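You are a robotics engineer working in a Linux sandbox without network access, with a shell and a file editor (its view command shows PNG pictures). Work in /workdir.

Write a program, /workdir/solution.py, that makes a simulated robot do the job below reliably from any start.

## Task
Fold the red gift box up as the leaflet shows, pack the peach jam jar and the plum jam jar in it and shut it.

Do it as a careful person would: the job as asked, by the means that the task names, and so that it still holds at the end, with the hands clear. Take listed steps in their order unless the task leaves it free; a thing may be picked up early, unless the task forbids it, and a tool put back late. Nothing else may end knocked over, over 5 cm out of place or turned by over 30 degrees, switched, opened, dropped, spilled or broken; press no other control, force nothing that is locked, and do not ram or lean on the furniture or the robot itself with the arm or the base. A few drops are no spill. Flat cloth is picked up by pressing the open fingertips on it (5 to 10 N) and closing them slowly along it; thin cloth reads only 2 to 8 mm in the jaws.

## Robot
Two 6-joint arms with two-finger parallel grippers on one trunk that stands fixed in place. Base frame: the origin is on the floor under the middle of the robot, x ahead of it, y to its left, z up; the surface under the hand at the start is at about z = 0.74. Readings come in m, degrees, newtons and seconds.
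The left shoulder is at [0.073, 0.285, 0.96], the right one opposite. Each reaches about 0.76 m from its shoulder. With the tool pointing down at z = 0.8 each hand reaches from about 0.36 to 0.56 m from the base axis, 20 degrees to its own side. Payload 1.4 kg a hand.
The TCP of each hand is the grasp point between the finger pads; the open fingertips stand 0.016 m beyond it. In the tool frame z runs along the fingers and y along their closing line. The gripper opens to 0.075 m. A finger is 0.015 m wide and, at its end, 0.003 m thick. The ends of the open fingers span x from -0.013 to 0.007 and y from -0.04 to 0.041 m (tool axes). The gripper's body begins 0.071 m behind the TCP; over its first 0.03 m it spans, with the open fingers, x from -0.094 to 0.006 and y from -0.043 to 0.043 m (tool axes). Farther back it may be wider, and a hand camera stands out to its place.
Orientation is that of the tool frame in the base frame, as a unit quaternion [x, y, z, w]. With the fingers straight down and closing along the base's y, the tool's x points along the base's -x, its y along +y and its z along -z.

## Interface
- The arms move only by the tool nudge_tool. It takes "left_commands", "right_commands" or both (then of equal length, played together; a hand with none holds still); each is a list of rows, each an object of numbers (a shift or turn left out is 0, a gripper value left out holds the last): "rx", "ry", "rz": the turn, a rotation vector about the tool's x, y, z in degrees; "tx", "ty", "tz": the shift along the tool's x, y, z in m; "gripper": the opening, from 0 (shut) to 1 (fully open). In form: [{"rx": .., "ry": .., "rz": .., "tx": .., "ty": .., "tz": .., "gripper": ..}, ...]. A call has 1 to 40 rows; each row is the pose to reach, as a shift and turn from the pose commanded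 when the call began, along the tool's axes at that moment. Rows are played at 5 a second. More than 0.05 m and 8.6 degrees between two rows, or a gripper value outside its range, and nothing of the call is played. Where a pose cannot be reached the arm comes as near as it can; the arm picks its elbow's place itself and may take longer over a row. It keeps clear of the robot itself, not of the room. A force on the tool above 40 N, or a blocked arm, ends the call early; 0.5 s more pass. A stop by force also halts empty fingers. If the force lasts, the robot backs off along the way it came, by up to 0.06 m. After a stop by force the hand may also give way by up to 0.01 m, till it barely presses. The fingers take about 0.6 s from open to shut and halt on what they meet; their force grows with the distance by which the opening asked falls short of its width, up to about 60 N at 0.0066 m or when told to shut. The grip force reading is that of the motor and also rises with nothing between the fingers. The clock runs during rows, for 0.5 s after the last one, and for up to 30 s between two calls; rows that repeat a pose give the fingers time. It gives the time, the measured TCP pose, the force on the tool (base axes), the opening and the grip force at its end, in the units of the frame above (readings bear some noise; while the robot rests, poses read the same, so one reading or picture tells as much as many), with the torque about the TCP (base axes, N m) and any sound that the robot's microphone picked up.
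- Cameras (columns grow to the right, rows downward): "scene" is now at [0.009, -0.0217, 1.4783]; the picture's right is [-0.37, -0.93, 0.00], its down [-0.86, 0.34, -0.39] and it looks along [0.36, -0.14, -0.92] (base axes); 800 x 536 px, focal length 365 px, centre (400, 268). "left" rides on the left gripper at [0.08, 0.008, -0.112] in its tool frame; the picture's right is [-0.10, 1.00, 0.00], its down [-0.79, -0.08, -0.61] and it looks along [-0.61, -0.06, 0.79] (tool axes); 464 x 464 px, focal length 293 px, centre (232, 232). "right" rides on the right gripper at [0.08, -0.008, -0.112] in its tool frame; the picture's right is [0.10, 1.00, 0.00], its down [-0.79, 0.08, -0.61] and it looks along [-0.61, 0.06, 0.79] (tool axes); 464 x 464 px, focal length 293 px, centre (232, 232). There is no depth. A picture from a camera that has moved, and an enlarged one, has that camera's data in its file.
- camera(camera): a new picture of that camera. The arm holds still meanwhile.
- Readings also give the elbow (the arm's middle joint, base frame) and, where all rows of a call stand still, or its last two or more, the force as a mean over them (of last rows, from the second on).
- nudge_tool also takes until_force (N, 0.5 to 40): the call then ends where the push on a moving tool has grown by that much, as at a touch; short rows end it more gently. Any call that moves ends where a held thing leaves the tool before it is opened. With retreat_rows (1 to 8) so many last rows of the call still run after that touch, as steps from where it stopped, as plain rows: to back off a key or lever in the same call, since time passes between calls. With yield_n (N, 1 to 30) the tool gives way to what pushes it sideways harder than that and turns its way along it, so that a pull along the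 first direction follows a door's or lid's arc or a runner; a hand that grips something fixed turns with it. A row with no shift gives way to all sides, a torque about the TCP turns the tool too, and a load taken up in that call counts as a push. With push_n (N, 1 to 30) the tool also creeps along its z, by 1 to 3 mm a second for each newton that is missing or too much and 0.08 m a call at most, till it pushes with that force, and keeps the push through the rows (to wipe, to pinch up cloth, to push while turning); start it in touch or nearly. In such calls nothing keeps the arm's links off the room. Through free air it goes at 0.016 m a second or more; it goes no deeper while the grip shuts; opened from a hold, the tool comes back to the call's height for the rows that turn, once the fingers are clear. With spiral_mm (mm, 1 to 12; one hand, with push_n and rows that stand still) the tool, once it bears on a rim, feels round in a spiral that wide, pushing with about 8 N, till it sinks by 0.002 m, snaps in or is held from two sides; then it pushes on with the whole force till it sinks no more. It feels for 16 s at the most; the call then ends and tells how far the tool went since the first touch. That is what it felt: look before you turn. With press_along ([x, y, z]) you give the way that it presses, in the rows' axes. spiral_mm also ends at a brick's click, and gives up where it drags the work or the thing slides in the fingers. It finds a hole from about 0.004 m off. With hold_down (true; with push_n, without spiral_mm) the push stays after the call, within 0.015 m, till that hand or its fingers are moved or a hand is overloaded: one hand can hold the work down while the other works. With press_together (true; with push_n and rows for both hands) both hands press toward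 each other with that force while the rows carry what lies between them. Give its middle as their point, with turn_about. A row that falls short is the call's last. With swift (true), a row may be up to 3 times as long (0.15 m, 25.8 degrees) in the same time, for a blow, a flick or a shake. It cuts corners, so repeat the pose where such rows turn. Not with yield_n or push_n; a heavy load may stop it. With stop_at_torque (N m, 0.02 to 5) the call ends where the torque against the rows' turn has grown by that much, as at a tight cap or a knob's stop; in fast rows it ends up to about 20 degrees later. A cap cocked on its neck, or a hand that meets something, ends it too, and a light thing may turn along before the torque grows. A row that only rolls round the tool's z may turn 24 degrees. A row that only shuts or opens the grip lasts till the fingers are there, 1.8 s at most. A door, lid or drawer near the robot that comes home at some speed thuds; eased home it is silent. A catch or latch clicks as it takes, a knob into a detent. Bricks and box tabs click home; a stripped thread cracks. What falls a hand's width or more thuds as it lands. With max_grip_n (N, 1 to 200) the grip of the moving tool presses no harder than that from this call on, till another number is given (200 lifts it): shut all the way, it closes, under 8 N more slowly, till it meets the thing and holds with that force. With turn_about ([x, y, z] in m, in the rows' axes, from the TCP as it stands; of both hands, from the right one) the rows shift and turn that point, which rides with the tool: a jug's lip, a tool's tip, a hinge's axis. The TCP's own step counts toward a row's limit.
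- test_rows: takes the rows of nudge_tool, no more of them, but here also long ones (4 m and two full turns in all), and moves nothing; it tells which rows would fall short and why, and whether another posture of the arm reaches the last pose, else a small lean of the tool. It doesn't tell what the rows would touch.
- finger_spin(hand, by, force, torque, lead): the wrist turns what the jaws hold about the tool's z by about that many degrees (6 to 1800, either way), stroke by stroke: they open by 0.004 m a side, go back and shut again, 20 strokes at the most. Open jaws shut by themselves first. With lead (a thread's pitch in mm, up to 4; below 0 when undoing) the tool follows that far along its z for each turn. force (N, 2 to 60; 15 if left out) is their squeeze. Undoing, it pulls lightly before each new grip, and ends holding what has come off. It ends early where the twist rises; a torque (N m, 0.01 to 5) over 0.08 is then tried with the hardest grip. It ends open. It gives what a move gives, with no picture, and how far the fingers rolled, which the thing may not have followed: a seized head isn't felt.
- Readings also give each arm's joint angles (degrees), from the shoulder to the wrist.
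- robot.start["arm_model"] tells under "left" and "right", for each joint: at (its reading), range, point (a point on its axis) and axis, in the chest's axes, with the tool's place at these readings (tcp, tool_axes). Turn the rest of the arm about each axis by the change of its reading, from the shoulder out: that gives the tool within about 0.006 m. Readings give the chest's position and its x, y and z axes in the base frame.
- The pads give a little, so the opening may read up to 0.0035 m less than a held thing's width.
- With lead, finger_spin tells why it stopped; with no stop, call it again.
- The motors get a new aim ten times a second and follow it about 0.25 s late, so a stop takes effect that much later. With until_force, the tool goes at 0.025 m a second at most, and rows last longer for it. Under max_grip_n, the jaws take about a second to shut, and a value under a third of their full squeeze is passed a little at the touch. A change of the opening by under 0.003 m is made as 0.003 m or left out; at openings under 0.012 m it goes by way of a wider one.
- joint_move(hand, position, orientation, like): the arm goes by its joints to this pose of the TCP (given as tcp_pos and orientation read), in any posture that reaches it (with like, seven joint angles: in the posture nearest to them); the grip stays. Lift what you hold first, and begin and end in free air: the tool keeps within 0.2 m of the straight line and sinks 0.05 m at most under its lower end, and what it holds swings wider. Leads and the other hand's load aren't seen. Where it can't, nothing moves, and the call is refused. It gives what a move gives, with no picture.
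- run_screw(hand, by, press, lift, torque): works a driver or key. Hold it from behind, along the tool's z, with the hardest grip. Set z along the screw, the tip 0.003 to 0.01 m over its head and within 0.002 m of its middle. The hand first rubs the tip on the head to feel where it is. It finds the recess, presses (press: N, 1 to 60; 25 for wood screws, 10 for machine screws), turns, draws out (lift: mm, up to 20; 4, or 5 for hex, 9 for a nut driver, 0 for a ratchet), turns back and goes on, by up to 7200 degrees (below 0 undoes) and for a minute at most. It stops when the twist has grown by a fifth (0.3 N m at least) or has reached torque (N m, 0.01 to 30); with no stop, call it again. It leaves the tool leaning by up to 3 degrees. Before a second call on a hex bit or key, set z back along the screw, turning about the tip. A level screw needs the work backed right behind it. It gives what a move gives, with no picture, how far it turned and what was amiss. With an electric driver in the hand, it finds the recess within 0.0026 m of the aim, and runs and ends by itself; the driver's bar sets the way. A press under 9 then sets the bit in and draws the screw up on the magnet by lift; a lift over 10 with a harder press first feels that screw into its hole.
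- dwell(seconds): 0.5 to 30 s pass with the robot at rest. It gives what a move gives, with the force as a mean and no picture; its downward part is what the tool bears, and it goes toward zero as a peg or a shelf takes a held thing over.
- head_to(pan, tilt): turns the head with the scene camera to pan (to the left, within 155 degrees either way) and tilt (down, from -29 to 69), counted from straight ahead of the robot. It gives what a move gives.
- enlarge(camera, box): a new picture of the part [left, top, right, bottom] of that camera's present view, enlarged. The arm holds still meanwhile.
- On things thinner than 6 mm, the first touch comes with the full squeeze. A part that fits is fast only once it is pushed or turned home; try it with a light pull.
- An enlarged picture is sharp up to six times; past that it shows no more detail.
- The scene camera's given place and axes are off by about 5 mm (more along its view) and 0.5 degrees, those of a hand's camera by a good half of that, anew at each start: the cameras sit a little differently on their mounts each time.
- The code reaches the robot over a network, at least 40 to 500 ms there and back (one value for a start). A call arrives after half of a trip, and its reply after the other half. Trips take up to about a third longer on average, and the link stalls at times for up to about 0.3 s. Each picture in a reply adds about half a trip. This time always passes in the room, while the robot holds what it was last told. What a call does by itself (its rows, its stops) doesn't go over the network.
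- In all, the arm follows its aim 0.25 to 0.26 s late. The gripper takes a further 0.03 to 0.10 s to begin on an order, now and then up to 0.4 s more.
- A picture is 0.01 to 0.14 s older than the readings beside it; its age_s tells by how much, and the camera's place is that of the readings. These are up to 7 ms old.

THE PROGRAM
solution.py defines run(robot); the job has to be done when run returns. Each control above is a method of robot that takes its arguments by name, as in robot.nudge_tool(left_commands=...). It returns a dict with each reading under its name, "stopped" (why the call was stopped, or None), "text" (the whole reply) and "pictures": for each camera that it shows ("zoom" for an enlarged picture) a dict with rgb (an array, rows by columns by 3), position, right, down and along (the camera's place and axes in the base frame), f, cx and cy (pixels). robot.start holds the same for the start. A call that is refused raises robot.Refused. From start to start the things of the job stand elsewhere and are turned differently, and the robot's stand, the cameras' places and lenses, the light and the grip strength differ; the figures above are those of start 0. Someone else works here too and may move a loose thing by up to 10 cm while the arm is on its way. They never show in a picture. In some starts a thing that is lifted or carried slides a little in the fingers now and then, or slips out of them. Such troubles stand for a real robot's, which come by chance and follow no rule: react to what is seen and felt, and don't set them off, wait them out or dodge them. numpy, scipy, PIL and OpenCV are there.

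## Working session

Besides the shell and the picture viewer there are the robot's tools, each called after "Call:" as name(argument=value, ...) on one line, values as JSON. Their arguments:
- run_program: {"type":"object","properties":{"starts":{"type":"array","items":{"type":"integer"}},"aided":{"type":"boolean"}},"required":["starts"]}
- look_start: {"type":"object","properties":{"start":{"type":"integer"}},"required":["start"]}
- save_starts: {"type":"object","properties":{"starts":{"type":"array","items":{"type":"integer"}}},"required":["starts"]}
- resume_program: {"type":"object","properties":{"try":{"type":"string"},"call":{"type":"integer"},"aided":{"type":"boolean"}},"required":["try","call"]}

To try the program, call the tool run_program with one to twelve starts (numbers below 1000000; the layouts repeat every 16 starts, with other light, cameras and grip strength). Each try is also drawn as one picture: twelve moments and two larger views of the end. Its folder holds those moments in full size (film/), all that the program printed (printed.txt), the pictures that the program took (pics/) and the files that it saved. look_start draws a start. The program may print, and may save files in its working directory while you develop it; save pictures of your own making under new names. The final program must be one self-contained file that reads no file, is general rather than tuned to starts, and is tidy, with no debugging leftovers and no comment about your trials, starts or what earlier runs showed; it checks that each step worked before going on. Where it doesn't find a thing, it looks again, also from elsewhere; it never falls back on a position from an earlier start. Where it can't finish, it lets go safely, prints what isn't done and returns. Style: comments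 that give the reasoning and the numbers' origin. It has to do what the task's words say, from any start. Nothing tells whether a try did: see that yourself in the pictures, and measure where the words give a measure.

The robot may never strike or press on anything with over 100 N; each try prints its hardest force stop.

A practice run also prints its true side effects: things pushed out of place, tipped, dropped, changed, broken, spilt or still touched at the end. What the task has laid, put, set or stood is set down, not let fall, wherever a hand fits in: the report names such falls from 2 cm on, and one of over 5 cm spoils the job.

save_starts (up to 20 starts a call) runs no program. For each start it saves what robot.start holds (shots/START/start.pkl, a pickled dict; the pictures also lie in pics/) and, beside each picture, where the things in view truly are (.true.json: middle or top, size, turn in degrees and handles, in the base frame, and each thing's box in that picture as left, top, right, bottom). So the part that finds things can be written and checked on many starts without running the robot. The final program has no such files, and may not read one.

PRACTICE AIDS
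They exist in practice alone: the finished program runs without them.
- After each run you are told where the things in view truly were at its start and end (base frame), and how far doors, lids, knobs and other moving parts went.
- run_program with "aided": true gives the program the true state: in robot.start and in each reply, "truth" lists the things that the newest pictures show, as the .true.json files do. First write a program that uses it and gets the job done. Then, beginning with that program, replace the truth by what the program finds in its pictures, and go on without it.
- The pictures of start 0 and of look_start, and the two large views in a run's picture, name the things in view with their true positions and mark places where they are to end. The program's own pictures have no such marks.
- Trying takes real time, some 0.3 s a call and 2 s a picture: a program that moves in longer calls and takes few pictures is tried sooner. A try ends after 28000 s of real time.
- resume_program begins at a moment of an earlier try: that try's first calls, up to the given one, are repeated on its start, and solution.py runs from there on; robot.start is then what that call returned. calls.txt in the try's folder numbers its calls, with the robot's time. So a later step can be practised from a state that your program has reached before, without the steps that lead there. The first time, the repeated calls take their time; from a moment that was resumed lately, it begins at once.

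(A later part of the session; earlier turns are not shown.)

```bash
cd /workdir; cat dev/steps.py
```

```text
# ---------------------------------------------------------------- ways of touching the card

def heel(R, opening=0.0):
    """How far the lowest corner of the fingertips (11 by 3 mm each) lies below their middle."""
    return 5.5 * abs(R[2, 0]) + (3 + opening / 2) * abs(R[2, 1])


def hands_along(direction):
    """Both hands, first the one on whose side this direction points."""
    return ('left', 'right') if direction[1] > 0 else ('right', 'left')


def stances(n):
    """Ways for a hand to press on the card while its wrist leaves room for the other one."""
    own = -Y * SIDE[n]
    out = [turn(Z, -a * SIDE[n]) @ own for a in (40, 10, -20)]
    return ([(leaning(o, o, 32), 40) for o in out] + [(leaning(-X, own, 30), 0)]
            + [(leaning(o, o, 20), 40) for o in out] + [(leaning(-X, own, 15), 0)])


def brace(b, n, spot, R, opening, force=16):
    """Pins the blank to the table."""
    rest = Pose(spot + Z * (CARD + heel(R, opening)), R, opening)
    b.travel(n, rest.but(Z * 25))
    confirm(b)
    b.go(n, [rest.but(Z * 5), rest.but(-Z, force=-2 * Z), rest.but(force=-force * Z)], step=6)
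    show(b, n, 'brace')


def unbrace(b, n):
    free = b.arms[n].aim.but(force=(0, 0, 0))
    b.go(n, [free, free.but(Z * 30)], step=25)


def braced(b, n, poses, **options):
    """Moves one hand while the bracing one resists 40 % of its level push.

    The table's friction takes the rest. Without that share the soft bracing arm would give way.
    """
    hold = b.arms[OTHER[n]].aim
    poses = [row[0] for row in b.arms[n].rows(poses, options.pop('step', 12), 7)]
    b.move({n: poses, OTHER[n]: [hold.but(force=hold.force * Z - 0.4 * p.force * (1, 1, 0)) for p in poses]},
           step=48, deg=8.4, **options)


def steadied(b, n, poses, share, **options):
    """Moves one hand while the other one, which has the work in its grip, resists that push."""
    hold = b.arms[OTHER[n]].aim
    poses = [row[0] for row in b.arms[n].rows(poses, 12, 7)]
    b.move({n: poses, OTHER[n]: [hold.but(force=-share * p.force, lever=p.p - hold.p) for p in poses]},
           step=48, deg=8.4, **options)


def crease_moment(name, angle):
    """N mm to bend a crease: it yields at 13 degrees, with 1.15 for each mm of its length."""
    return 1.15 * np.ptp(OUTLINE[PANEL[name]] @ AXIS[PANEL[name]][:2]) * min(angle / 13, 1)


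def swung(axis, angle):
    """The directions along a panel, away from its crease, and of its inner face."""
    along = cross(Z, axis) * cosd(angle) + Z * sind(angle)
    return along, cross(axis, along)


def lift_edge(b, n, name, crease, width, camera, pitch, push):
    """Raises a flat panel by friction on its edge, far enough for the crease to keep a gap.

    One pad, down on the table, pushes the edge toward the crease and carries it up some 30 degrees.
    A lean of 10 degrees keeps the other finger above the card.
    """
    axis = b.box.R @ AXIS[PANEL[name]]
    out = cross(Z, axis)
    R = turn(axis, -10) @ leaning(camera, camera, pitch)
    pad = R[:, 1] * np.sign(R[:, 1] @ out) * 20

    def at(angle, gap=0.0, up=0.0, push=0.0, down=0.0):
        along, inward = swung(axis, angle)
        force = inward * crease_moment(name, angle) / width * (push > 0) - along * push - Z * down
        return Pose(crease + along * width + out * gap + Z * (heel(R) + up) - pad, R, 40, force)

    b.travel(n, at(0, 7, 20))
    b.go(n, [at(0, 7, 4)] + [at(0, 7, -1, down=1.5)] * 2, step=5)
    felt = np.clip(b.arms[n].p[2] - at(0).p[2], -3, 5)
    braced(b, n, [at(0, 0, felt, f, 2) for f in np.linspace(1, push, 8)] + [at(0, 0, felt, push, 1)]
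           + [at(a, 0, felt, push) for a in range(0, 39, 2)] + [at(38, 0, felt, push)])
    show(b, n, 'lifted')
    braced(b, n, [at(a, 0, felt, f) for a, f in zip((30, 22, 16, 14), np.linspace(push, 0, 5)[1:])] + [at(14, 10, 12)])
    show(b, n, 'let go')


def fold_over(b, n, name, crease, width, camera, pitch, most, press):
    """Wedges the shut fingers under a raised edge and folds the panel right over.

    The fingers lean 30 degrees all the way: first their back carries the edge, pushing it toward
    the crease so that it cannot slide off; from 60 degrees on their tip pushes the panel's face.
    Below 45 degrees the edge sticks to the finger, so only from there on do the fingers go deeper.
    """
    box, axis = b.box, b.box.R @ AXIS[PANEL[name]]
    R = turn(axis, -30) @ leaning(camera, camera, pitch)
    ahead = turn(axis, -30) @ -Z
    under = cross(axis, ahead)
    start = max(box[name] - 5, 370 / width)   # the edge is at least 6.5 mm up
    shallow = np.clip((width * sind(start) - heel(R)) / cosd(30), 6, 16)

    def at(angle, gap=0.0, force=0.0):
        along, inward = swung(axis, angle)
        edge = crease + Z * CARD / 2 + along * width - inward * CARD / 2
        depth = np.interp(angle, (45, 75), (shallow, 16))
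        if angle < 60:
            p = edge + ahead * depth + under * (3 + depth / 10 + gap)
        else:
            p = edge - along * depth - inward * (gap + 3 * abs(inward @ under))
        p[2] = max(p[2], TABLE + heel(R))
        return Pose(p, R, 0, force * (inward - along * np.interp(angle, (25, 60, 110), (1.2, 0.25, 0))),
                    box.folded({name: angle}))

    b.travel(n, at(start, 18).but(Z * 25))
    b.go(n, [at(start, 18), at(start, 2), at(start, force=1.5)], step=8)
    show(b, n, 'wedged')
    bend = crease_moment(name, 90) / (width - 12)
    angles = np.arange(start + 4, most, 6)
    for part in filter(len, np.split(angles, np.searchsorted(angles, [58, 82]))):
        braced(b, n, [at(a, 0, np.interp(a, (0, 13, 130, most), (0, bend, bend, press * 0.7))) for a in part])
        show(b, n, 'fold %.0f' % part[-1])
        if part[-1] < 110 and np.linalg.norm(b.arms[n].lag) > 30:
            raise Failed('the finger is stuck on the edge of the %s' % name)
    braced(b, n, [at(most, 0, press)] * 3)
    show(b, n, 'flat')
    rest = rest_angle(most)
    back = [at(a, 0, bend * (a - rest) / (most - rest)) for a in np.arange(most - 10, rest, -12)]
    braced(b, n, back + [at(rest, 6), at(rest, 12).but(Z * 30, box=box.folded({name: rest}))])
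    show(b, n, 'rest')


def astride(box, name, u, v, side, pitch):
    """The fingertips at a point of a standing panel, one on each face, the wrist leaning along it."""
    camera = side * cross(Z, level(box.axes(name)[:, 2]))
    return Pose(box.at(u, v, CARD / 2, name), leaning(camera, camera, pitch))


def pinch(b, n, pose, opening=30, depth=45, grip=50, alone=False):
    """Takes a panel by its faces. A box that the other hand doesn't hold may have been moved."""
    b.travel(n, pose.back(depth, opening))
    if alone:
        confirm(b)
    b.go(n, [pose.but(opening=opening)], step=12)
    b.go(n, [pose] * 3, max_grip_n=grip)
    show(b, n, 'pinched')
    if not 0.8 < b.arms[n].width < 12:
        raise Failed('the %s hand missed the card' % n)
    b.arms[n].holding = pose


def unpinch(b, n, opening=26, back=50, up=0):
    held, b.arms[n].holding = b.arms[n].aim, None
    b.go(n, [held.but(force=held.force / 2)] + [held.back(0, opening)] * 3 + [held.back(back, opening).but(Z * up)],
         max_grip_n=200)


def carried(grip, before, after, force=(0, 0, 0), on='floor'):
    """The pose of a hand that holds a panel fast while the box goes from one state to another."""
    (R0, t0), (R1, t1) = ((box.axes(on), box.at(0, 0, 0, on)) for box in (before, after))
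    Q = R1 @ R0.T
    return Pose(t1 + Q @ (grip.p - t0), Q @ grip.R, grip.opening, force, after)


# ---------------------------------------------------------------- moving things about

def fitted(b, box):
    """The box moved toward the robot as far as is needed to keep it off the leaflet."""
    over = max(box.corners()[:, 0].max() - (b.room - 10), 0)
    return box.placed(box.t[0] - over, box.t[1], box.yaw)


def lies_at(b, x, yaw):
    """Whether the box is near enough to a place. After a plan has not fitted, it has to be nearer."""
    goal, (shift, angle) = fitted(b, b.box.placed(x, 0, yaw)), (10, 3) if b.unfit % 2 else (25, 8)
    return np.linalg.norm(goal.t - b.box.t) < shift and abs(wrap(yaw - b.box.yaw)) < angle


def slide(b, x, yaw):
    """Slides the box toward a place in front of the robot by a panel that stands, as far as one grip goes."""
    box, goal = b.box, fitted(b, b.box.placed(x, 0, yaw))
    change = np.array([*(goal.t - box.t)[:2], wrap(yaw - box.yaw)])

    def stroke(share, name, u, v, n, side, pitch):
        grip = astride(box, name, u, v, side, pitch)
        count = int(np.abs(change * share / (25, 25, 6)).max()) + 2
        states = [fitted(b, box.placed(*(np.array([*box.t[:2], box.yaw]) + change * f)))
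                  for f in np.linspace(0, share, count + 1)[1:]]
        pinch(b, n, grip, alone=True)
        b.go(n, [carried(grip, box, state) for state in states], step=15, deg=4)
        show(b, n, 'slid')
        unpinch(b, n)
        b.park(n)

    handles = [('front', u, -100) for u in (45, -45) if box['front'] > 70]
    handles += [(side + ' back ear', 118 * s, 88) for side, s in SIDE.items()
                if box[side + ' back ear'] > 70 and not handles]
    b.first(stroke, [(share, *handle, n, side, pitch) for share in (1, 0.6, 0.3) for pitch in (0, 15, -15, 30)
                     for handle in handles for n in hands_along(box.at(*handle[1:], 0, handle[0])) for side in (1, -1)])
    look(b)


def shove(b):
    """Pushes the flat blank toward the middle of the table, both fingertips trailing at one of its edges."""
    box = b.box
    wanted = np.array([WORK_X + 25, 0, TABLE]) - box.t

    def push(edge, ahead, opening, n, pitch):
        R, way = leaning(ahead, ahead, pitch), ahead * min(wanted @ ahead, 200)
        start = Pose(edge - ahead * 5.5 * cosd(pitch) + Z * heel(R), R, opening, Z * -2.5)
        b.travel(n, start.but(Z * 25 - ahead * 10, force=(0, 0, 0)))
        confirm(b)
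        b.go(n, [start.but(-ahead * 10)] * 2, step=6)
        end = start.but(way, force=ahead * 2 - Z * 2.5, box=box.placed(*(box.t + way)[:2], box.yaw))
        b.go(n, [start.but(force=end.force), end, end.but(Z * 25 - ahead * 8, force=(0, 0, 0))], step=8)
        show(b, n, 'shoved')
        b.park(n)

    edges = [(box.at(0, -124.4), box.V, 60), (box.at(0, 296.5), -box.V, 60)]
    edges += [(box.at(u * s, v), -s * box.U, 26) for u, v in ((142, 85), (77.2, 256)) for s in SIDE.values()]
    b.first(push, [(*edge, n, pitch) for edge in sorted(edges, key=lambda edge: -wanted @ edge[1]) if wanted @ edge[1] > 20
                   for n in hands_along(edge[0]) for pitch in (8, 20, 0, 32)])
    look(b)


def take_jar(b, n, name, R, height):
    """Grips a jar, after a last look at it with the hand's camera, and returns the grip's pose."""
    place = b.jars[name]
    b.travel(n, Pose(place + Z * height, R, 75).back(60))
    if not b.rehearsing:
        place, plain = spot_jar(hand_view(b, n)[0], name, place, 40)
        jarlog(b, name, place, plain)
        if plain < 0.3 or np.linalg.norm(place - b.jars[name]) > 15:
            raise Moved('the %s jar has been moved' % name)
    b.jars = {k: p for k, p in b.jars.items() if k != name}
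    grip = Pose(place + Z * height, R, 0)
    b.go(n, [grip.back(45, 75), grip.but(opening=75)], step=12)
    b.go(n, [grip] * 3, max_grip_n=30)
    show(b, n, 'jar')
    if not b.rehearsing and abs(b.arms[n].width - 2 * JAR_RADIUS) > 5:
        raise Failed('the %s hand missed the %s jar' % (n, name))
    b.arms[n].holding = grip
    return grip


def leave_jar(b, n, down, opening, away):
    """Sets the jar down with a light push, so that it stands before the fingers open."""
    b.go(n, [down.but(Z * 8), down.but(Z * 4)] + [down.but(-Z, force=-2 * Z)] * 2, step=12)
    show(b, n, 'down')
    b.arms[n].holding = None
    b.go(n, [down.but(opening=opening)] * 3 + [down.but(away, opening)], step=15, max_grip_n=200)


def shift_jar(b, name, n):
    """Sets a jar aside, carrying it just clear of the flat card."""
    goal = np.array([max(350, b.room - 420), -450 * SIDE[n], TABLE])

    def carry(heading, pitch):
        camera = turn(Z, heading) @ -X
        grip = take_jar(b, n, name, leaning(camera, camera, pitch), 12)
        down = grip.but((goal - grip.p) * (1, 1, 0))
        b.go(n, [grip.but(Z * 14), down.but(Z * 14)], step=15)
        leave_jar(b, n, down, 75, -60 * grip.R[:, 2])
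        b.jars = {**b.jars, name: goal}
        b.park(n)

    b.first(carry, [(heading, pitch) for pitch in (0, 15, -15, 30) for heading in (0, 45, -45, 90, -90)])


# ---------------------------------------------------------------- the creases

def raise_panel(b, name, places, width, holds, push, most, press):
    """Lifts a flat panel's edge and folds it over, so that it springs back to upright.

    places are pairs of a point on the crease and a point for the other hand to press on.
    """
    axis, parent = b.box.R @ AXIS[PANEL[name]], PANELS[PANEL[name]][1]
    postures = [(s * axis, pitch) for pitch in (0, 8, -8, 16, -16, 24) for s in (1, -1)]

    def work(spot, anchor, n, R, opening, hold):
        crease = b.box.at(*spot, 0, parent)
        brace(b, OTHER[n], b.box.at(*anchor, 0, parent), R, opening, hold)
        if b.box[name] < 6:
            b.first(lambda *posture: lift_edge(b, n, name, crease, width, *posture, push), postures)
            b.box = b.box.folded({name: 10})
        b.first(lambda *posture: fold_over(b, n, name, crease, width, *posture, most, press), postures)
        unbrace(b, OTHER[n])
        b.park(n, OTHER[n])

    hands = hands_along(b.box.at(*places[0][0]) + cross(Z, axis) * width - b.box.at(*places[0][1]))
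    b.first(work, [(*place, n, *stance, hold) for hold in holds for n in hands for place in places
                   for stance in stances(OTHER[n])])


def raise_back_ear(b, side):
    s, name = SIDE[side], side + ' back ear'
    push = min(6 + b.tries[raise_back_ear, side], 10)
    raise_panel(b, name, [((90 * s, 82), (u * s, 85)) for u in (-30, -70)], 52, (16, 13), push, 174, 7)
    look(b, 'left back ear', 'right back ear')


def raise_front(b):
    near = -np.sign(b.box.U[0])
    raise_panel(b, 'front', [((u * near, -56.5), (w * near, 20)) for u, w in ((25, 25), (50, 0))],
                68, (19,), 10.5, 166, 16)
    # The floor has pushed the ears outward.
    b.box = b.box.folded({side + ' front ear': -34 for side in SIDE})
    look(b, 'front', 'left front ear', 'right front ear')


def begin_folding(b):
    """Raises the front wall. Where the hands can't get at it, the blank is turned by a back ear, or pushed."""
    ways = [(raise_back_ear, side) for side in SIDE]
    if max(b.box[side + ' back ear'] for side in SIDE) > 70:
        ways = [(slide, max(360, b.room - 370), 0 if abs(b.box.yaw) < 90 else 180)]
    for step, *arguments in [(shove,)] * bool(b.box.t[0] > 495) + [(raise_front,), *ways]:
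        try:
            return step(b, *arguments)
        except Unfit:
            if not b.parked():
                raise
    shove(b)


def turn_front_ear(b, side):
< truncated lines 330-445 >
...d(hold, box, tipped, -3 * Z)], deg=2, touch=PALM)
        b.travel(n, at(256, 30, steep, 0))
        b.go(n, [at(252, 7, steep, 0), at(220, 7, steep, 0), wedging(12).but(force=(0, 0, 0))], step=8)
        show(b, n, 'under')
        b.go(m, [carried(hold, box, box.folded({n + ' outer': 12}), -8 * Z)], deg=2, touch=PALM)
        show(b, n, 'level')
        for part in ([wedging(a) for a in range(14, 90 - steep, 6)],
                     [leading(a, 8, 30, 0) for a in range(95 - steep, 91, 6)],
                     [leading(90, a, 28, np.interp(a, (10, 50), (0, 70))) for a in range(10, 51, 10)],
                     [leading(90, a, 28, np.interp(a, (80, 100), (70, 56))) for a in range(60, 101, 10)],
                     [leading(90, a, np.interp(a, (100, 150), (28, 0))) for a in range(109, 131, 7)],
                     [leading(90, a, np.interp(a, (100, 150), (28, 0))) for a in range(137, 173, 7)]):
            b.go(n, part, step=10, max_grip_n=60)
            show(b, n, 'roll %s' % [round(part[-1].box[n + k]) for k in (' outer', ' top', ' inner')])
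        clamp = at(88.4, 28, 0, 0, angles=(90, 90, 90))
        b.go(n, [clamp.but(-Z * 3)] * 5, max_grip_n=60, touch=PALM)
        show(b, n, 'clamped')
        for _ in range(5):
            # Two walls and an ear are 9 mm thick. If the tabs jam on the floor short of that, a lower grip frees them.
            if b.arms[n].width < 11:
                seat(clamp)
            loose = max(b.arms[n].width + 4, 14)
            b.go(n, [clamp.but(-Z * 12, loose)] * 3 + [clamp.but(-Z * 8, loose)] * 2, touch=PALM)
            b.go(n, [clamp.but(-Z * 8)] * 5, max_grip_n=60, touch=PALM)
            show(b, n, 'held')
            if b.rehearsing or b.clicks >= latched:
                b.arms[n].holding, b.box = clamp, b.box.folded({n + ' top': 81, n + ' inner': 99})
                return
        raise Failed('the tabs of the %s wall have not clicked' % n)

    def seat(clamp):
        """Presses on the wall's top with the palm, the fingers being loose guides, till both tabs are in."""
        b.go(n, [clamp.but(-Z * 3)] * 4, max_grip_n=6, touch=PALM)
        for z, f, lever in ((6, 5, 20), (12, 6, 20), (14, 12, 70), (15, 18, 80), (16, 24, 80), (17, 26, 80)):
            b.go(n, [clamp.but(-Z * z, force=(box.V * 0.25 - Z) * f, lever=-clamp.R[:, 2] * lever)] * 3, touch=PALM)
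            show(b, n, 'press %d' % f)
            if f > 20 and b.clicks >= latched:
                break

    b.first(work, [(pitch, steep) for pitch in (26, 30, 22, 35) for steep in (40, 32)])


def raise_walls(b):
    """Raises the back wall and rolls in the side walls, which lock the ears and so hold the box together."""
    standing = [n for n in SIDE if b.box[n + ' outer'] > 80]
    if standing:
        n = standing[0]
        pinch(b, n, astride(b.box, n + ' outer', 120 * SIDE[n], 30, SIDE[n], 45).but(-b.box.U * SIDE[n] * 3), 26, 80, 60, True)
    else:
        holder = raise_back(b)
        n = OTHER[holder]
        roll_side(b, n)
        unpinch(b, holder)
        b.park(holder)
        look(b, 'back')
        checkpoint(b, 'side1')
    roll_side(b, OTHER[n])
    for n in SIDE:
        unpinch(b, n, 26, 60, 35)
    b.park()
    look(b, 'left outer', 'right outer')


# ---------------------------------------------------------------- packing and shutting

def pack_jar(b, name, n):
    """Sets a jar into this hand's half of the box. The hand leans back from the standing lid."""
    s = SIDE[n]
    u = s * np.clip(62 + s * min(b.packed.values(), default=-31 * s), 31, 50)

    def carry(pitch, heading):
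        box, camera = b.box, turn(Z, heading * s) @ -X
        grip = take_jar(b, n, name, leaning(camera, camera, pitch), 15)
        confirm(b)
        down = Pose(box.at(u, 0, CARD + 15), leaning(-box.V, -box.V, pitch))
        beside = down.but(box.U * s * 150 - box.V * 30 + Z * 10)
        b.go(n, [grip.but(Z * 13), beside], step=20, deg=5)
        b.go(n, [beside.but(Z * 72), down.but(Z * 82), down.but(Z * 82)], step=18)
        show(b, n, 'above')
        confirm(b)
        leave_jar(b, n, down, 63, Z * 70 - box.V * 15)
        b.park(n)

    try:
        b.first(carry, [(pitch, heading) for pitch in (26, 32, 38) for heading in (0, -30, 30, -60)])
    except Unfit:
        if not b.parked():
            raise
        shift_jar(b, name, n)
    look(b)


def on_face(box, name, u, v, R, opening, finger, force=0.0):
    """The pose that has one fingertip, the one toward finger, on a panel's outer face."""
    face = box.axes(name)[:, 2]
    tip = box.at(u, v, 0, name) - face * (5.5 * abs(R[:, 0] @ face) + 1.5 * abs(R[:, 1] @ face))
    return Pose(tip - R[:, 1] * np.sign(R[:, 1] @ finger) * (opening / 2 + 1.5), R, opening, face * force, box)


def fork(box, name, u, v, R, margin, force):
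    """One fingertip pushes a flap of the lid; the other one stays a margin behind the lid."""
    inward = box.axes('lid')[:, 2]
    shut = on_face(box, name, u, v, R, 0, inward)
    opening = max(((shut.p - box.at(0, 180, 0, 'lid')) @ inward + margin) / abs(R[:, 1] @ inward), 0)
    pose = on_face(box, name, u, v, R, opening, inward, force)
    return pose.but(force=pose.force - inward * min(pose.force @ inward, 0) * (margin < 3), box=box)


def from_side(box, n, steep, facing):
    """Tool axes for a hand that lies in the lid's plane and points inward and toward its hinge."""
    out, up, inward = (box.axes('lid') * (SIDE[n], 1, 1)).T
    ahead, closing = -out * cosd(steep) - up * sind(steep), inward * facing * SIDE[n]
    return np.c_[cross(closing, ahead), closing, ahead]


def fold_wings(b, postures):
    """Leads wings round their creases and clamps them flat on the lid.

    A single hand needs the other one to hold the lid; two hands steady each other. Where the lid
    is half down, the fingers go nearer to its tuck, to stay above the side walls.
    """
    box, names = b.box, list(postures)
    inward, start = box.axes('lid')[:, 2], min(box[n + ' wing'] for n in names)
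    u, v = (np.interp(box['lid'], (10, 40), place) for place in ((127, 121), (190, 203)))

    def at(n, angle, force=2.6):
        R, state = from_side(box, n, *postures[n]), box.folded({k + ' wing': angle for k in names})
        pose = fork(state, n + ' wing', u * SIDE[n], v, R, np.interp(angle, (105, 135), (16, 0)), force)
        return pose.but(inward * np.interp(angle, (0, 20, 90, 135), (0, 5, 5, 0)), box=state)

    def play(paths, share):
        if len(names) == 1:
            return steadied(b, names[0], paths[names[0]], share, max_grip_n=50)
        b.move(paths, max_grip_n=50)

    for n in names:
        first, off = at(n, start, 0), -box.axes(n + ' wing')[:, 2]
        b.travel(n, first.but(off * 16).back(45))
        b.go(n, [first.but(off * 16), first.but(off * 3)], step=12)
    for part in np.array_split(np.arange(start + 5, 165, 6), 3):
        play({n: [at(n, a) for a in part] for n in names}, 0.8)
        show(b, n, 'wing %.0f' % part[-1])
    flat = box.folded({n + ' wing': 172 for n in names})
    play({n: [Pose(box.at(40 * SIDE[n], v, 5, 'lid'), b.arms[n].aim.R, 0, box=flat)] * 4 for n in names}, 0)
    for n in names:
        show(b, n, 'wing flat')
        if not b.rehearsing and not 4.5 < b.arms[n].width < 12:   # two thicknesses of card
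            raise Failed('the %s wing is not in the jaws' % n)


def lower_lid(b, angle, names):
    box = b.box
    states = [box.folded({'lid': a}) for a in np.linspace(box['lid'], angle, int(abs(angle - box['lid']) / 4) + 2)[1:]]
    b.move({n: [carried(b.arms[n].aim, box, state, b.arms[n].aim.force, 'lid') for state in states] for n in names})


def free_wing(b, n):
    """Draws a hand out sideways; the wing springs into the box."""
    loose, out = b.arms[n].aim.but(opening=20, force=(0, 0, 0)), b.box.U * SIDE[n]
    b.go(n, [loose] * 2 + [loose.but(out * 75, box=b.box.folded({n + ' wing': 92}))], step=12, max_grip_n=200)
    show(b, n, 'wing free')


def tuck_in(b, m, pitch, facing):
    """Folds the tuck, leads it in behind the front wall and presses the lid home.

    The other hand holds the lid till the tuck is folded. The tuck then stands on the wings' ends at
    115 degrees; it needs 108 to pass the wall.
    """
    box, n, own = b.box, OTHER[m], b.box.U * SIDE[m]
    R, u = turn(box.U, 18) @ leaning(own * facing, own, pitch), 42 * SIDE[m]
    start = max(box['tuck'] - 8, 0)

    def at(angle, force, margin=14):
        """While the tuck slopes toward its crease, the finger keeps well out on it."""
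        return fork(box.folded({'tuck': angle}), 'tuck', u, np.interp(angle, (40, 90), (280, 273)), R, margin, force)

    free_wing(b, m)
    b.travel(m, at(start, 0).but(Z * 30))
    for force in (4.8, 6.2, 7.6):
        b.go(m, [at(start, 0).but(Z * 4)], step=10)
        steadied(b, m, [at(start, force / 2)] + [at(start + a, force) for a in range(6, 42, 7)], 1)
        show(b, m, 'tuck 41')
        if b.arms[m].lag[2] > -7:
            break
        steadied(b, m, [at(start, 0).but(Z * 20)], 1)
    else:
        raise Failed('the tuck would not bend')
    steadied(b, m, [at(a, 4.6) for a in np.arange(start + 48, 119, 7)] + [at(118, 6)] * 2, 1)
    show(b, m, 'tuck stop')
    if np.linalg.norm(b.arms[m].lag) > 18:
        raise Failed('the finger has lost the tuck')
    steadied(b, m, [at(116, 6, 7), at(116, 5, 4)] + [at(116, 0, 2).but(force=R[:, 2] * 2)] * 2, 0.5)
    show(b, m, 'forked')
    b.go(n, [b.arms[n].aim.but(force=(0, 0, 0))])
    free_wing(b, n)
    lower_lid(b, 70, [m])
    show(b, m, 'tuck in')
    b.go(m, [on_face(b.box.folded({'lid': a, 'tuck': 90 + (90 - a) * 0.7}), 'lid', u, 200, R, 66, box.V, f)
             for a, f in ((70, 3), (72, 3), (75, 4), (78, 4), (82, 4), (86, 5), (90, 6), (90, 10), *[(90, 12)] * 12)])
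    show(b, m, 'pressed')
    unbrace(b, m)
    show(b, m, 'left')
    b.park()


def shut_lid(b):
    """Folds the wings in, lowers the lid till they are between the side walls, and tucks it in."""
    postures = [(steep, facing) for steep in (30, 40, 20, 50) for facing in (-1, 1)]

    def hold(m, *posture):
        pinch(b, m, Pose(b.box.at(66 * SIDE[m], 205, CARD / 2, 'lid'), from_side(b.box, m, *posture)), 36, 70, alone=True)
        b.first(first_wing, [(m, posture) for posture in postures])

    def first_wing(m, posture):
        fold_wings(b, {OTHER[m]: posture})
        unpinch(b, m, 32, 85)
        b.first(last_wings, [({m: posture},) for posture in postures])

    def last_wings(hands):
        fold_wings(b, hands)
        lower_lid(b, 47, SIDE)
        show(b, 'right', 'lowered')
        b.first(tuck_in, [(b, m, pitch, facing) for m in SIDE for pitch in (15, 25, 0) for facing in (1, -1)])

    flat = [m for m in SIDE if b.box[m + ' wing'] < 25]
    if flat:
        b.first(hold, [(m, steep, facing) for m in flat for steep in (45, 35) for facing in (-1, 1)])
    else:
        b.first(last_wings, [({'left': one, 'right': other},) for one in postures for other in postures])
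    look(b, 'lid', 'tuck', 'left wing', 'right wing')


# ---------------------------------------------------------------- the whole job

WORK_X, BOX_X = 385, 403   # the floor's middle, where both hands reach all panels: flat, and with its walls up
JARS = ('peach', 'plum')


def let_go(b, n):
    """Frees a hand from whatever it touches. A jar is first put back where it was taken."""
    arm = b.arms[n]
    grip, arm.holding = arm.holding, None
    if grip and arm.width > 40:
        b.go(n, [arm.aim.but(force=(0, 0, 0)), grip.but(Z * max(arm.p[2] - grip.p[2], 14))], touch=HAND)
        leave_jar(b, n, grip, 75, Z * 60)
    elif np.linalg.norm(arm.p - PARK[n].p) > 40:
        loose = Pose(arm.p, arm.R, min(arm.width + 40, 75))
        b.first(lambda away: b.go(n, [loose] * 3 + [away], step=12, touch=HAND, max_grip_n=200),
                [(loose.back(80),), (loose.back(45).but(Z * 35),), (loose.but(Z * 70),), (loose.back(40),)])


def retreat(b):
    """Brings both hands clear of the work after a step has gone wrong."""
    for n in sorted(SIDE, key=lambda n: b.arms[n].holding is not None):
        for move in (let_go, Bot.park):
            try:
                move(b, n)
            except (Unfit, Failed, b.robot.Refused) as error:
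                trouble(b, 'retreat', error)
    b.home()


def take_stock(b):
    """Finds the jars that are not in the box yet."""
    find_jars(b, [name for name in JARS if name not in b.packed])
    for name, place in b.jars.items():
        u, v, _ = b.box.R.T @ (place - b.box.t)
        if abs(u) < 65 and abs(v) < 35 and min(b.box[side + ' outer'] for side in SIDE) > 80:
            b.packed[name] = u
    b.jars = {name: place for name, place in b.jars.items() if name not in b.packed}


def next_step(b):
    """The first thing that is still to be done, and its arguments, judged from what has been seen."""
    box, shots = b.box, min(len(arm.shots) for arm in b.arms.values())
    flat = [side for side in SIDE if box[side + ' outer'] < 80]
    hands = {name: hands_along(place - sum(b.jars.values()) / 2 * (len(b.jars) - 1))[0] for name, place in b.jars.items()}
    if not b.jars and box['lid'] > 85:
        return None
    if shots < 6:
        return calibrate, POSTURES, 20
    for name, place in b.jars.items():
        if flat and (abs(place[1]) < 420 or place[0] < 320):
            return shift_jar, name, hands[name]
    if box['front'] < 75:
        return begin_folding,
    front_ears = [side for side in flat if box[side + ' front ear'] < 82]
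    # With the leaflet near, the front wall is so close to the robot that each ear is turned away first.
    yaw = -90 + 45 * SIDE[front_ears[0]] if front_ears and b.room < 640 else -90
    x = WORK_X if box['back'] < 20 else BOX_X
    if not lies_at(b, x, yaw) and box['floor'] < 10 and box['lid'] < 20:
        return slide, x, yaw
    if not b.tries[calibrate, POSTURES[1::2], 4]:
        return calibrate, POSTURES[1::2], 4
    if front_ears:
        return turn_front_ear, front_ears[0]
    for side in flat:
        if box[side + ' back ear'] < 83 - 5 * b.tries[raise_back_ear, side]:
            return raise_back_ear, side
    if flat:
        return raise_walls,
    for name in b.jars:
        return pack_jar, name, hands[name]
    return shut_lid,


def work(b):
    while True:
        take_stock(b)
        step = next_step(b)
        checkpoint(b, step)
        if step is None:
            return
        b.tries[step] += 1
        if b.tries[step] > 8:
            raise Failed('%s keeps failing' % step[0].__name__.replace('_', ' '))
        # The balls are a little larger than the hand; where nothing fits, that allowance is given up.
        b.margin = -min(2 * b.unfit, 6)
        try:
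            step[0](b, *step[1:])
            b.unfit = 0
        except (Unfit, Failed, Moved, b.robot.Refused) as error:
            trouble(b, step[0].__name__, error)
            b.unfit += isinstance(error, Unfit)
            retreat(b)
            look(b, *loose_panels(b.box))
```

```bash
cd /workdir; sed -n 326,448p dev/steps.py
```

```text
    shove(b)


def turn_front_ear(b, side):
    """Creases a front ear in the air: it is pinched and rolled round its upright hinge."""
    s, name = SIDE[side], side + ' front ear'

    def roll(n, most, facing):
        start = b.box
        box = start.folded({'front': 90})   # the upright fingers draw the wall upright
        grip = astride(box, name, 135 * s, -98, facing * s, 0)
        rest = rest_angle(most) if most > 100 else box[name] + rest_angle(most - box[name])
        pinch(b, n, grip, 34)
        angles = [*np.arange(box[name], most, 7), most, most]
        b.go(n, [carried(grip, box, box.folded({name: a}), on=name) for a in angles], deg=8.3)
        show(b, n, 'rolled')
        b.go(n, [carried(grip, box, box.folded({name: a}), on=name) for a in [*np.arange(most, rest, -7), rest]], deg=8.3)
        unbrace(b, OTHER[n])
        unpinch(b, n, 20)
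        b.box = start.folded({name: rest})
        show(b, n, 'rest')

    def work(most, n, hold, R, opening):
        brace(b, OTHER[n], b.box.at(*hold), R, opening, 12)
        b.first(lambda facing: roll(n, most, facing), [(1,), (-1,)])
        b.park(n, OTHER[n])

    b.first(work, [(most, side, hold, *stance) for most in (170, 90, 60, 50, 40) if most > b.box[name] + 40
                   for hold in ((-60 * s, 90), (-60 * s, 170), (-150 * s, 0)) for stance in stances(OTHER[side])[:3]])
    look(b, name)


def raise_back(b):
    """Cranks the back wall up by its ears, hand over hand, and keeps hold of it.

    The wall cannot be folded over like the front one, since the lid hangs on it, so it would not
    stay up. A hand turns with its ear, up to a pitch of 50 degrees. The wall is left 2 degrees
    short of upright, so that the wings clear the side walls as these are rolled in.
    """

    def stage(n, holder, pitch, limit):
        box, name = b.box, n + ' back ear'
        grip = astride(box.folded({name: 91}), name, 122 * SIDE[n], 96.5, SIDE[n], pitch)
        tipped, start = box['floor'], box['back'] - box['floor']
        most = min(start + limit - max(pitch, 0), 88)
        pinch(b, n, grip, 34, alone=not holder)
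        if holder:
            b.go(n, [grip.but(force=-3 * Z)])
            unpinch(b, holder)
            b.park(holder)
        # The push keeps the floor down; while the grip is behind the crease, a harder one would twist it loose.
        states = {a: box.folded({'floor': max(tipped - a, 0), 'back': max(a, tipped)}) for a in np.linspace(start, most, 12)}
        b.go(n, [carried(grip, box, state, -Z * np.interp(a, (20, 60), (4, 6)), 'back') for a, state in states.items()])
        show(b, n, 'cranked %.0f' % most)
        goal = fitted(b, b.box.placed(BOX_X, box.t[1], box.yaw))
        if goal.apart(box) > 10:
            push = unit(goal.t - box.t) * 1.5 - Z * 3
            b.go(n, [carried(grip, box, b.box, push, 'back'), carried(grip, box, goal, push, 'back'),
                     carried(grip, box, goal, -5 * Z, 'back')], step=10)
            show(b, n, 'shifted')

    n, holder = 'right', None
    for _ in range(6):
        try:
            pitches = range(int(max(-16, b.box['back'] - 44)), 40, 4)
            b.first(stage, [(n, holder, pitch, limit) for pitch in pitches for limit in (50, 44) if limit > pitch + 9])
            n, holder = OTHER[n], n
        except Failed as error:
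            if b.arms[n].holding or not holder:
                raise
            trouble(b, 'stage', error)
            let_go(b, n)
            b.park(n)
        look(b, 'back')
        if b.box['back'] > 83:
            return holder
    raise Failed('the back wall would not come up')


def roll_side(b, n):
    """Rolls a side wall up and over the ears till its tabs click, and keeps hold of it.

    The other hand holds the box and tips it, so that the fingers get under the flat wall. One
    fingertip then raises the wall and leads the inner wall over the top and down, while the other
    finger keeps the outer wall from springing back. At last the jaws squeeze both together.
    """
    s, m, box = SIDE[n], OTHER[n], b.box
    out, axis = box.U * s, -box.V * s
    hold, latched = b.arms[m].aim, b.clicks + 2

    def work(pitch, steep):
        def at(u, z, lean, opening, force=(0, 0, 0), angles=None):
            """The pose that has the inner finger's tip at this place."""
            late = np.interp(sum(angles), (60, 150), (0, 1)) if angles else 0
            R = turn(axis, -lean) @ leaning(-box.V, -box.V, pitch + (45 - pitch) * late)
            apart = R[:, 1] * np.sign(R[:, 1] @ out) * (opening / 2 + 1.5)
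            state = box.folded(dict(zip((n + ' outer', n + ' top', n + ' inner'), angles))) if angles else None
            return Pose(box.at(u * s, 8 + 26 * late, z) + apart, R, opening, force, state)

        def leading(outer, over, lean, opening=None):
            """The inner fingertip on the inner wall, which is turned by over from the outer one."""
            angles = (outer, min(over, 90), max(over - 90, 0))
            state = box.folded(dict(zip((n + ' outer', n + ' top', n + ' inner'), angles)))
            face = state.axes(n + ' inner')[:, 2]
            reach = np.interp(over, (125, 155), (42, 48))
            tip = state.at((168 + reach) * s, 8, 0, n + ' inner') - face * (1.5 + 3 * abs(face[2]))
            u, _, z = box.R.T @ (tip - box.t) * (s, 1, 1)
            if opening is None:
                opening = max((96.3 - u) / cosd(lean) - 3, 0)
            force = np.interp(over, (10, 25), (1.2, 3))
            return at(u, z, lean, opening, face * force, angles)

        def wedging(outer):
            """The wall's free edge on the back of the shut fingers, 25 mm from their tips."""
            u = 93.3 + 141 * cosd(outer) - 25 * sind(steep) + 4.5 * cosd(steep)
            z = 141 * sind(outer) - 25 * cosd(steep) - 4.5 * sind(steep)
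            return at(u, max(z, 7), steep, 0, -out * 1.0 + Z * 0.6, (outer, 0, 0))

        tipped = box.turned(turn(axis, 5.5), box.at(-93.3 * s, 0))
        b.go(m, [carried(hold, box, tipped, -3 * Z)], deg=2, touch=PALM)
        b.travel(n, at(256, 30, steep, 0))
        b.go(n, [at(252, 7, steep, 0), at(220, 7, steep, 0), wedging(12).but(force=(0, 0, 0))], step=8)
        show(b, n, 'under')
```

```bash
cd /workdir; sed -n 1,330p dev/core.py
```

```text
import re
from collections import Counter
from functools import cached_property, lru_cache
from math import cos, radians, sin

import numpy as np
import cv2
from scipy.optimize import least_squares
from scipy.spatial.transform import Rotation

# Lengths are in mm, angles in degrees and forces in N throughout.
X, Y, Z = np.eye(3)
TABLE = 740.0
SIDE = {'left': -1, 'right': 1}
OTHER = {'left': 'right', 'right': 'left'}


    """A planned motion cannot be played."""


class Failed(Exception):
    """A step did not give the result that it should."""


class Moved(Exception):
    """A thing is no longer where the step was planned for."""


# ---------------------------------------------------------------- geometry

def sind(a):
    return sin(radians(a))


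def cosd(a):
    return cos(radians(a))


def wrap(a):
    return (a + 180) % 360 - 180


def unit(v):
    return np.asarray(v, float) / np.linalg.norm(v)


def level(v):
    return unit(v * (1, 1, 0))


def cross(a, b):
    return np.array([a[1] * b[2] - a[2] * b[1], a[2] * b[0] - a[0] * b[2], a[0] * b[1] - a[1] * b[0]])


def turn(axis, deg):
    x, y, z = axis.tolist()
    c, s = cosd(deg), sind(deg)
    k = 1 - c
    return np.array([[c + k * x * x, k * x * y - s * z, k * x * z + s * y],
                     [k * x * y + s * z, c + k * y * y, k * y * z - s * x],
                     [k * x * z - s * y, k * y * z + s * x, c + k * z * z]])


def rotvec(R):
    return np.degrees(Rotation.from_matrix(R).as_rotvec())


def spin(w):
    size = np.linalg.norm(w)
    return turn(np.asarray(w) / size, size) if size > 1e-9 else np.eye(3)


def upright(camera):
    """Tool axes with the fingers straight down and the camera on the given side."""
    return np.c_[camera, cross(-Z, camera), -Z]


def leaning(camera, toward, lean):
    """Tool axes for a hand whose wrist leans toward a level direction."""
    return turn(cross(Z, toward), lean) @ upright(camera)


# ---------------------------------------------------------------- the box
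# The blank's outline, measured in enlarged pictures. u runs along the front wall, v from the
# front wall to the lid. Each panel: name, parent, a point and the axis of its crease, outline.

CARD = 3.0


def panel_table():
    def whole(half):
        return half + [(-u, v) for u, v in half[::-1]]

    ear = [(90, 59.5), (138, 59.5), (142, 63.5), (142, 106.5), (117.3, 120.7), (90, 122.3)]
    wing = [(82, 127.2), (91, 128.3), (100, 131.5), (108.5, 136.8), (121, 147), (131.5, 160),
            (140.6, 173.2), (140.6, 207.2), (82, 228)]
    tuck = [(77.2, 234.3), (77.2, 275), (75.9, 282.4), (70.8, 290), (63.9, 294.8), (55.8, 296.5)]
    table = [('floor', None, (0, 56.5), -X, whole([(93.3, -56.5), (93.3, 56.5)])),
             ('front', 'floor', (0, -56.5), -X, whole([(90, -56.5), (90, -124.4)])),
             ('back', 'floor', (0, 56.5), X, whole([(90, 56.5), (90, 124.6)])),
             ('lid', 'back', (0, 124.6), X, whole([(82.3, 124.6), (82.3, 234.3)])),
             ('tuck', 'lid', (0, 234.3), X, whole(tuck))]
    for side, s in SIDE.items():
        for name, parent, u, outline in (
                ('front ear', 'front', 90, [(u, -v) for u, v in ear]),
                ('back ear', 'back', 90, ear),
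                ('outer', 'floor', 93.3, [(93.3, -58.3), (161.3, -58.3), (161.3, 58.3), (93.3, 58.3)]),
                ('top', side + ' outer', 161.3, [(161.3, -54), (168.1, -53.7), (168.1, 53.7), (161.3, 54)]),
                ('inner', side + ' top', 168.1, [(168.1, -53.7), (233.6, -50.6), (233.6, 50.6), (168.1, 53.7)]),
                ('wing', 'lid', 82, wing)):
            table.append((side + ' ' + name, parent, (u * s, 0), -s * Y, [(s * a, b) for a, b in outline]))
    return table


def sides_of(outline):
    """Outward normals and offsets of a convex outline's sides, padded to twelve."""
    a = np.array(outline, float)
    d = np.roll(a, -1, 0) - a
    n = np.c_[d[:, 1], -d[:, 0]] / np.linalg.norm(d, axis=1)[:, None]
    n *= np.sign(((a - a.mean(0)) * n).sum(1))[:, None]
    return np.resize(np.c_[n, (a * n).sum(1)], (12, 3))


PANELS = panel_table()
PANEL = {p[0]: i for i, p in enumerate(PANELS)}
PARENT = [PANEL.get(p[1]) for p in PANELS]
HINGE = np.array([(*p[2], CARD / 2) for p in PANELS])
AXIS = np.array([p[3] for p in PANELS])
OUTLINE = [np.array(p[4], float) for p in PANELS]
SIDES = np.array([sides_of(p[4]) for p in PANELS])


def rest_angle(most):
    """Where a crease comes to rest: it is elastic up to 13 degrees and keeps 58 % of the rest."""
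    return np.sign(most) * 0.58 * max(abs(most) - 13, 0)


class Box:
    """The floor's place and all crease angles. Never changed; the methods give new ones.

    The floor's own angle is that by which it has tipped up about its back crease.
    """

    def __init__(self, R, t, angles=None):
        self.R, self.t = R, np.array(t, float)
        self.angles = np.zeros(len(PANELS)) if angles is None else angles
        self.U, self.V = R[:, 0], R[:, 1]
        self.yaw = np.degrees(np.arctan2(R[1, 0], R[0, 0]))
        self._frames = None

    def __getitem__(self, name):
        return self.angles[PANEL[name]]

    def frames(self):
        """For each panel the rotation and shift from blank coordinates to the base frame."""
        if self._frames is None:
            R, t = [], []
            for axis, hinge, angle, j in zip(AXIS, HINGE, self.angles, PARENT):
                r, (R0, t0) = turn(axis, angle), (self.R, self.t) if j is None else (R[j], t[j])
                R.append(R0 @ r)
                t.append(t0 + R0 @ (hinge - r @ hinge))
            self._frames = np.array(R), np.array(t)
        return self._frames

    def at(self, u, v, z=0.0, on='floor'):
        R, t = self.frames()
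        return R[PANEL[on]] @ (u, v, z) + t[PANEL[on]]

    def axes(self, name):
        return self.frames()[0][PANEL[name]]

    def folded(self, changes):
        angles = self.angles.copy()
        for name, angle in changes.items():
            angles[PANEL[name]] = angle
        return Box(self.R, self.t, angles)

    def placed(self, x, y, yaw):
        return Box(turn(Z, yaw), (x, y, TABLE), self.angles)

    def turned(self, R, about):
        return Box(R @ self.R, about + R @ (self.t - about), self.angles)

    def apart(self, other):
        """How far the floor's corners lie from those of another box, at the most."""
        return np.linalg.norm(self.t - other.t) + 110 * radians(abs(wrap(self.yaw - other.yaw)))

    def corners(self):
        R, t = self.frames()
        return np.vstack([o @ R[i][:, :2].T + t[i] for i, o in enumerate(OUTLINE)])

    def distance(self, points):
        """Distance of each point from the nearest panel."""
        R, t = self.frames()
        local = (points - t[:, None]) @ R
        beside = (local[..., :2] @ SIDES[..., :2].transpose(0, 2, 1) - SIDES[:, None, :, 2]).max(2)
        above = np.abs(local[..., 2] - CARD / 2) - CARD / 2
        return np.hypot(np.maximum(beside, 0), np.maximum(above, 0)).min(0)


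# ---------------------------------------------------------------- the arms
# Link lengths and joint ranges are those of robot.start["arm_model"]. Poses here are those of
# the fingertips, TIP beyond the TCP.

TIP = 16.0
FLANGE = np.array([[0, 0, 1.0], [0, 1, 0], [-1, 0, 0]])
WRIST_TO_TIP = np.array([44, 0, 166.4 + TIP])
LOWEST = np.array([-148, -88, 2, -88, 2, -118.0])
HIGHEST = np.array([173, 118, 175, 88, 178, 118.0])
MASS = np.array([1.2, 0.9, 0.4, 0.35, 0.7])
STIFFNESS = np.radians([80, 80, 80, 10, 10, 10.0])   # N m per degree of lag behind the command
FLEX = np.array([0.05, 0.05, 0.07, 0.55, 0.9, 0])    # degrees per N m that the readings miss


def chain(hand, q):
    """Fingertip, tool axes, and a point and the axis of each joint."""
    s = SIDE[hand]
    p, R, points, axes = np.array([60, -300 * s, 960.0]), np.eye(3), [], []
    links = ((s * Z, 0, (20, 0, 0)), (Y, 0, (0, 0, 264)), (Y, -90, (245, 0, 60)), (Y, 0, (73.9, 0, 0)),
             (-s * Z, -90, (0, 0, 0)), (s * X, 0, (0, 0, 0)))
    for angle, (axis, zero, link) in zip(q, links):
        points.append(p)
        axes.append(R @ axis)
        R = R @ turn(axis, angle + zero)
        p = p + R @ link
    R = R @ FLANGE
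    return p + R @ WRIST_TO_TIP, R, np.array(points), np.array(axes)


def joints(hand, p, R):
    """Joint angles for a fingertip pose, elbow up."""
    s = SIDE[hand]
    wrist = p - R @ WRIST_TO_TIP - (60, -300 * s, 960)
    heading = np.arctan2(wrist[1], wrist[0])
    M = turn(Z, -np.degrees(heading)) @ R @ FLANGE.T
    yaw, pitch = np.arcsin(np.clip(M[1, 0], -1, 1)), np.arctan2(-M[2, 0], M[0, 0])
    roll = np.arctan2(-M[1, 2], M[1, 1])
    out, up = np.hypot(*wrist[:2]) - 20 - 73.9 * np.cos(pitch), wrist[2] + 73.9 * np.sin(pitch)
    a, b, d = 264, np.hypot(245, 60), np.hypot(out, up)
    if not 40 < d < a + b - 2:
        raise Unfit('out of reach')
    shoulder = np.pi / 2 - np.arctan2(up, out) - np.arccos((a * a + d * d - b * b) / (2 * a * d))
    elbow = np.pi - np.arccos((a * a + b * b - d * d) / (2 * a * b)) + np.arctan2(60, 245)
    return np.degrees([s * heading, shoulder, elbow, pitch - shoulder - elbow + np.pi / 2,
                       np.pi / 2 - s * yaw, s * roll])


def weight_torque(R, points, axes):
    P = points
    middles = np.array([(P[1] + P[2]) / 2, (P[2] + P[3]) / 2, (P[3] + P[4]) / 2, P[4], P[4] + R[:, 2] * 60])
    first = (0, 0, 1, 2, 3, 4)
    return np.array([cross(MASS[k:] @ (middles[k:] - P[j]), -9.81 * Z) @ axes[j]
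                     for j, k in enumerate(first)]) / 1000


# The hand as balls (x, y, z, radius in the fingertip frame), from its pictures: a finger is a
# blade that widens at 42 degrees away from the camera; then come the rail, motor and camera.
FINGER = np.array([(x, r, -d, r) for d, r, xs in (
    (2, 1.6, (4, -5)), (12, 2.2, (3, -5, -13)), (24, 3, (2, -10, -23)), (38, 4.5, (1, -16, -33)),
    (52, 7, (-1, -22, -43)), (64, 9.5, (-4, -28, -52))) for x in xs])
BODY = np.array([(x, y, -84, 14) for x in (-8, -32, -56, -80) for y in (-31, -10, 10, 31)]
                + [(-44, 0, -115, 34), (-44, 0, -145, 38), (10, 0, -130, 12), (32, 0, -132, 12),
                   (54, 0, -132, 12), (88, 0, -133, 24)])
HAND_RADII = np.r_[FINGER[:, 3].repeat(2), BODY[:, 3]]
ARM_RADII = np.array([44, 38, 50, 48, 45, 45, 55, 65, 55, 45, 45, 45, 45.0])
# How many of the balls, from the first on, may touch things: none, fingers, palm too, whole hand.
NOTHING, BLADES = 0, 2 * len(FINGER)
PALM, HAND = BLADES + 16, BLADES + len(BODY)


@lru_cache(64)
def shape(hand, *angles_and_opening):
    """Middles and radii of the balls that fill an arm."""
    *q, opening = angles_and_opening
    p, R, P, A = chain(hand, q)
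    one = FINGER + (0, opening / 2, 0, 0)
    tool = np.vstack([np.stack([one, one * (1, -1, 1, 1)], 1).reshape(-1, 4), BODY])
    f = np.linspace(0, 1, 6)[:, None]
    middles = np.vstack([p + tool[:, :3] @ R.T, P[4], P[4] + cross(P[4] - P[3], A[3]) * 0.96,
                         P[3] + (P[2] - P[3]) * f, P[2] + (P[1] - P[2]) * f[1:]])
    return middles, np.r_[HAND_RADII, ARM_RADII]


def between(one, other):
    """The narrowest gap between two sets of balls."""
    (a, ra), (b, rb) = one, other
    return (np.linalg.norm(a[:, None] - b, axis=2) - ra[:, None] - rb).min()


class Pose:
    """Fingertip place, tool axes, opening, the force to exert, and the box as it should then be.

    The force acts at the fingertips, or away from them by lever.
    """

    def __init__(self, p, R, opening=0.0, force=(0, 0, 0), box=None, lever=0.0):
        self.p, self.R, self.opening = np.array(p, float), R, opening
        self.force, self.box, self.lever = np.array(force, float), box, lever

    def but(self, shift=0.0, opening=None, force=None, box=None, lever=None):
        return Pose(self.p + shift, self.R, self.opening if opening is None else opening,
                    self.force if force is None else force, box, self.lever if lever is None else lever)

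    def back(self, by, opening=None):
        return self.but(-self.R[:, 2] * by, opening, (0, 0, 0))

    def towards(self, other, f):
        return Pose(self.p + (other.p - self.p) * f, self.R @ spin(rotvec(self.R.T @ other.R) * f),
                    self.opening + (other.opening - self.opening) * f,
                    self.force + (other.force - self.force) * f, other.box if f > 0.5 else self.box,
                    other.lever)


def given_frame(picture):
    axes = np.c_[picture['right'], picture['down'], picture['along']]
    return Rotation.from_matrix(axes).as_matrix(), np.array(picture['position']) * 1000


# What an arm's readings may be off by, as mean and spread: the six joints' zeros, the shoulder's
# shift and tilt, and the shift and turn of the hand camera on its mount.
ERROR_MEAN = np.r_[np.zeros(10), -0.8, np.zeros(6)]
ERROR_SPREAD = np.r_[[2.0] * 6, 15, 8, 5, 0.4, 0.6, [2.8] * 3, [0.3] * 3]
UNLOADED = Pose(np.zeros(3), np.eye(3))


class Arm:
    """Turns wanted true poses into commands, and readings into true poses."""

    def __init__(self, name, start):
```

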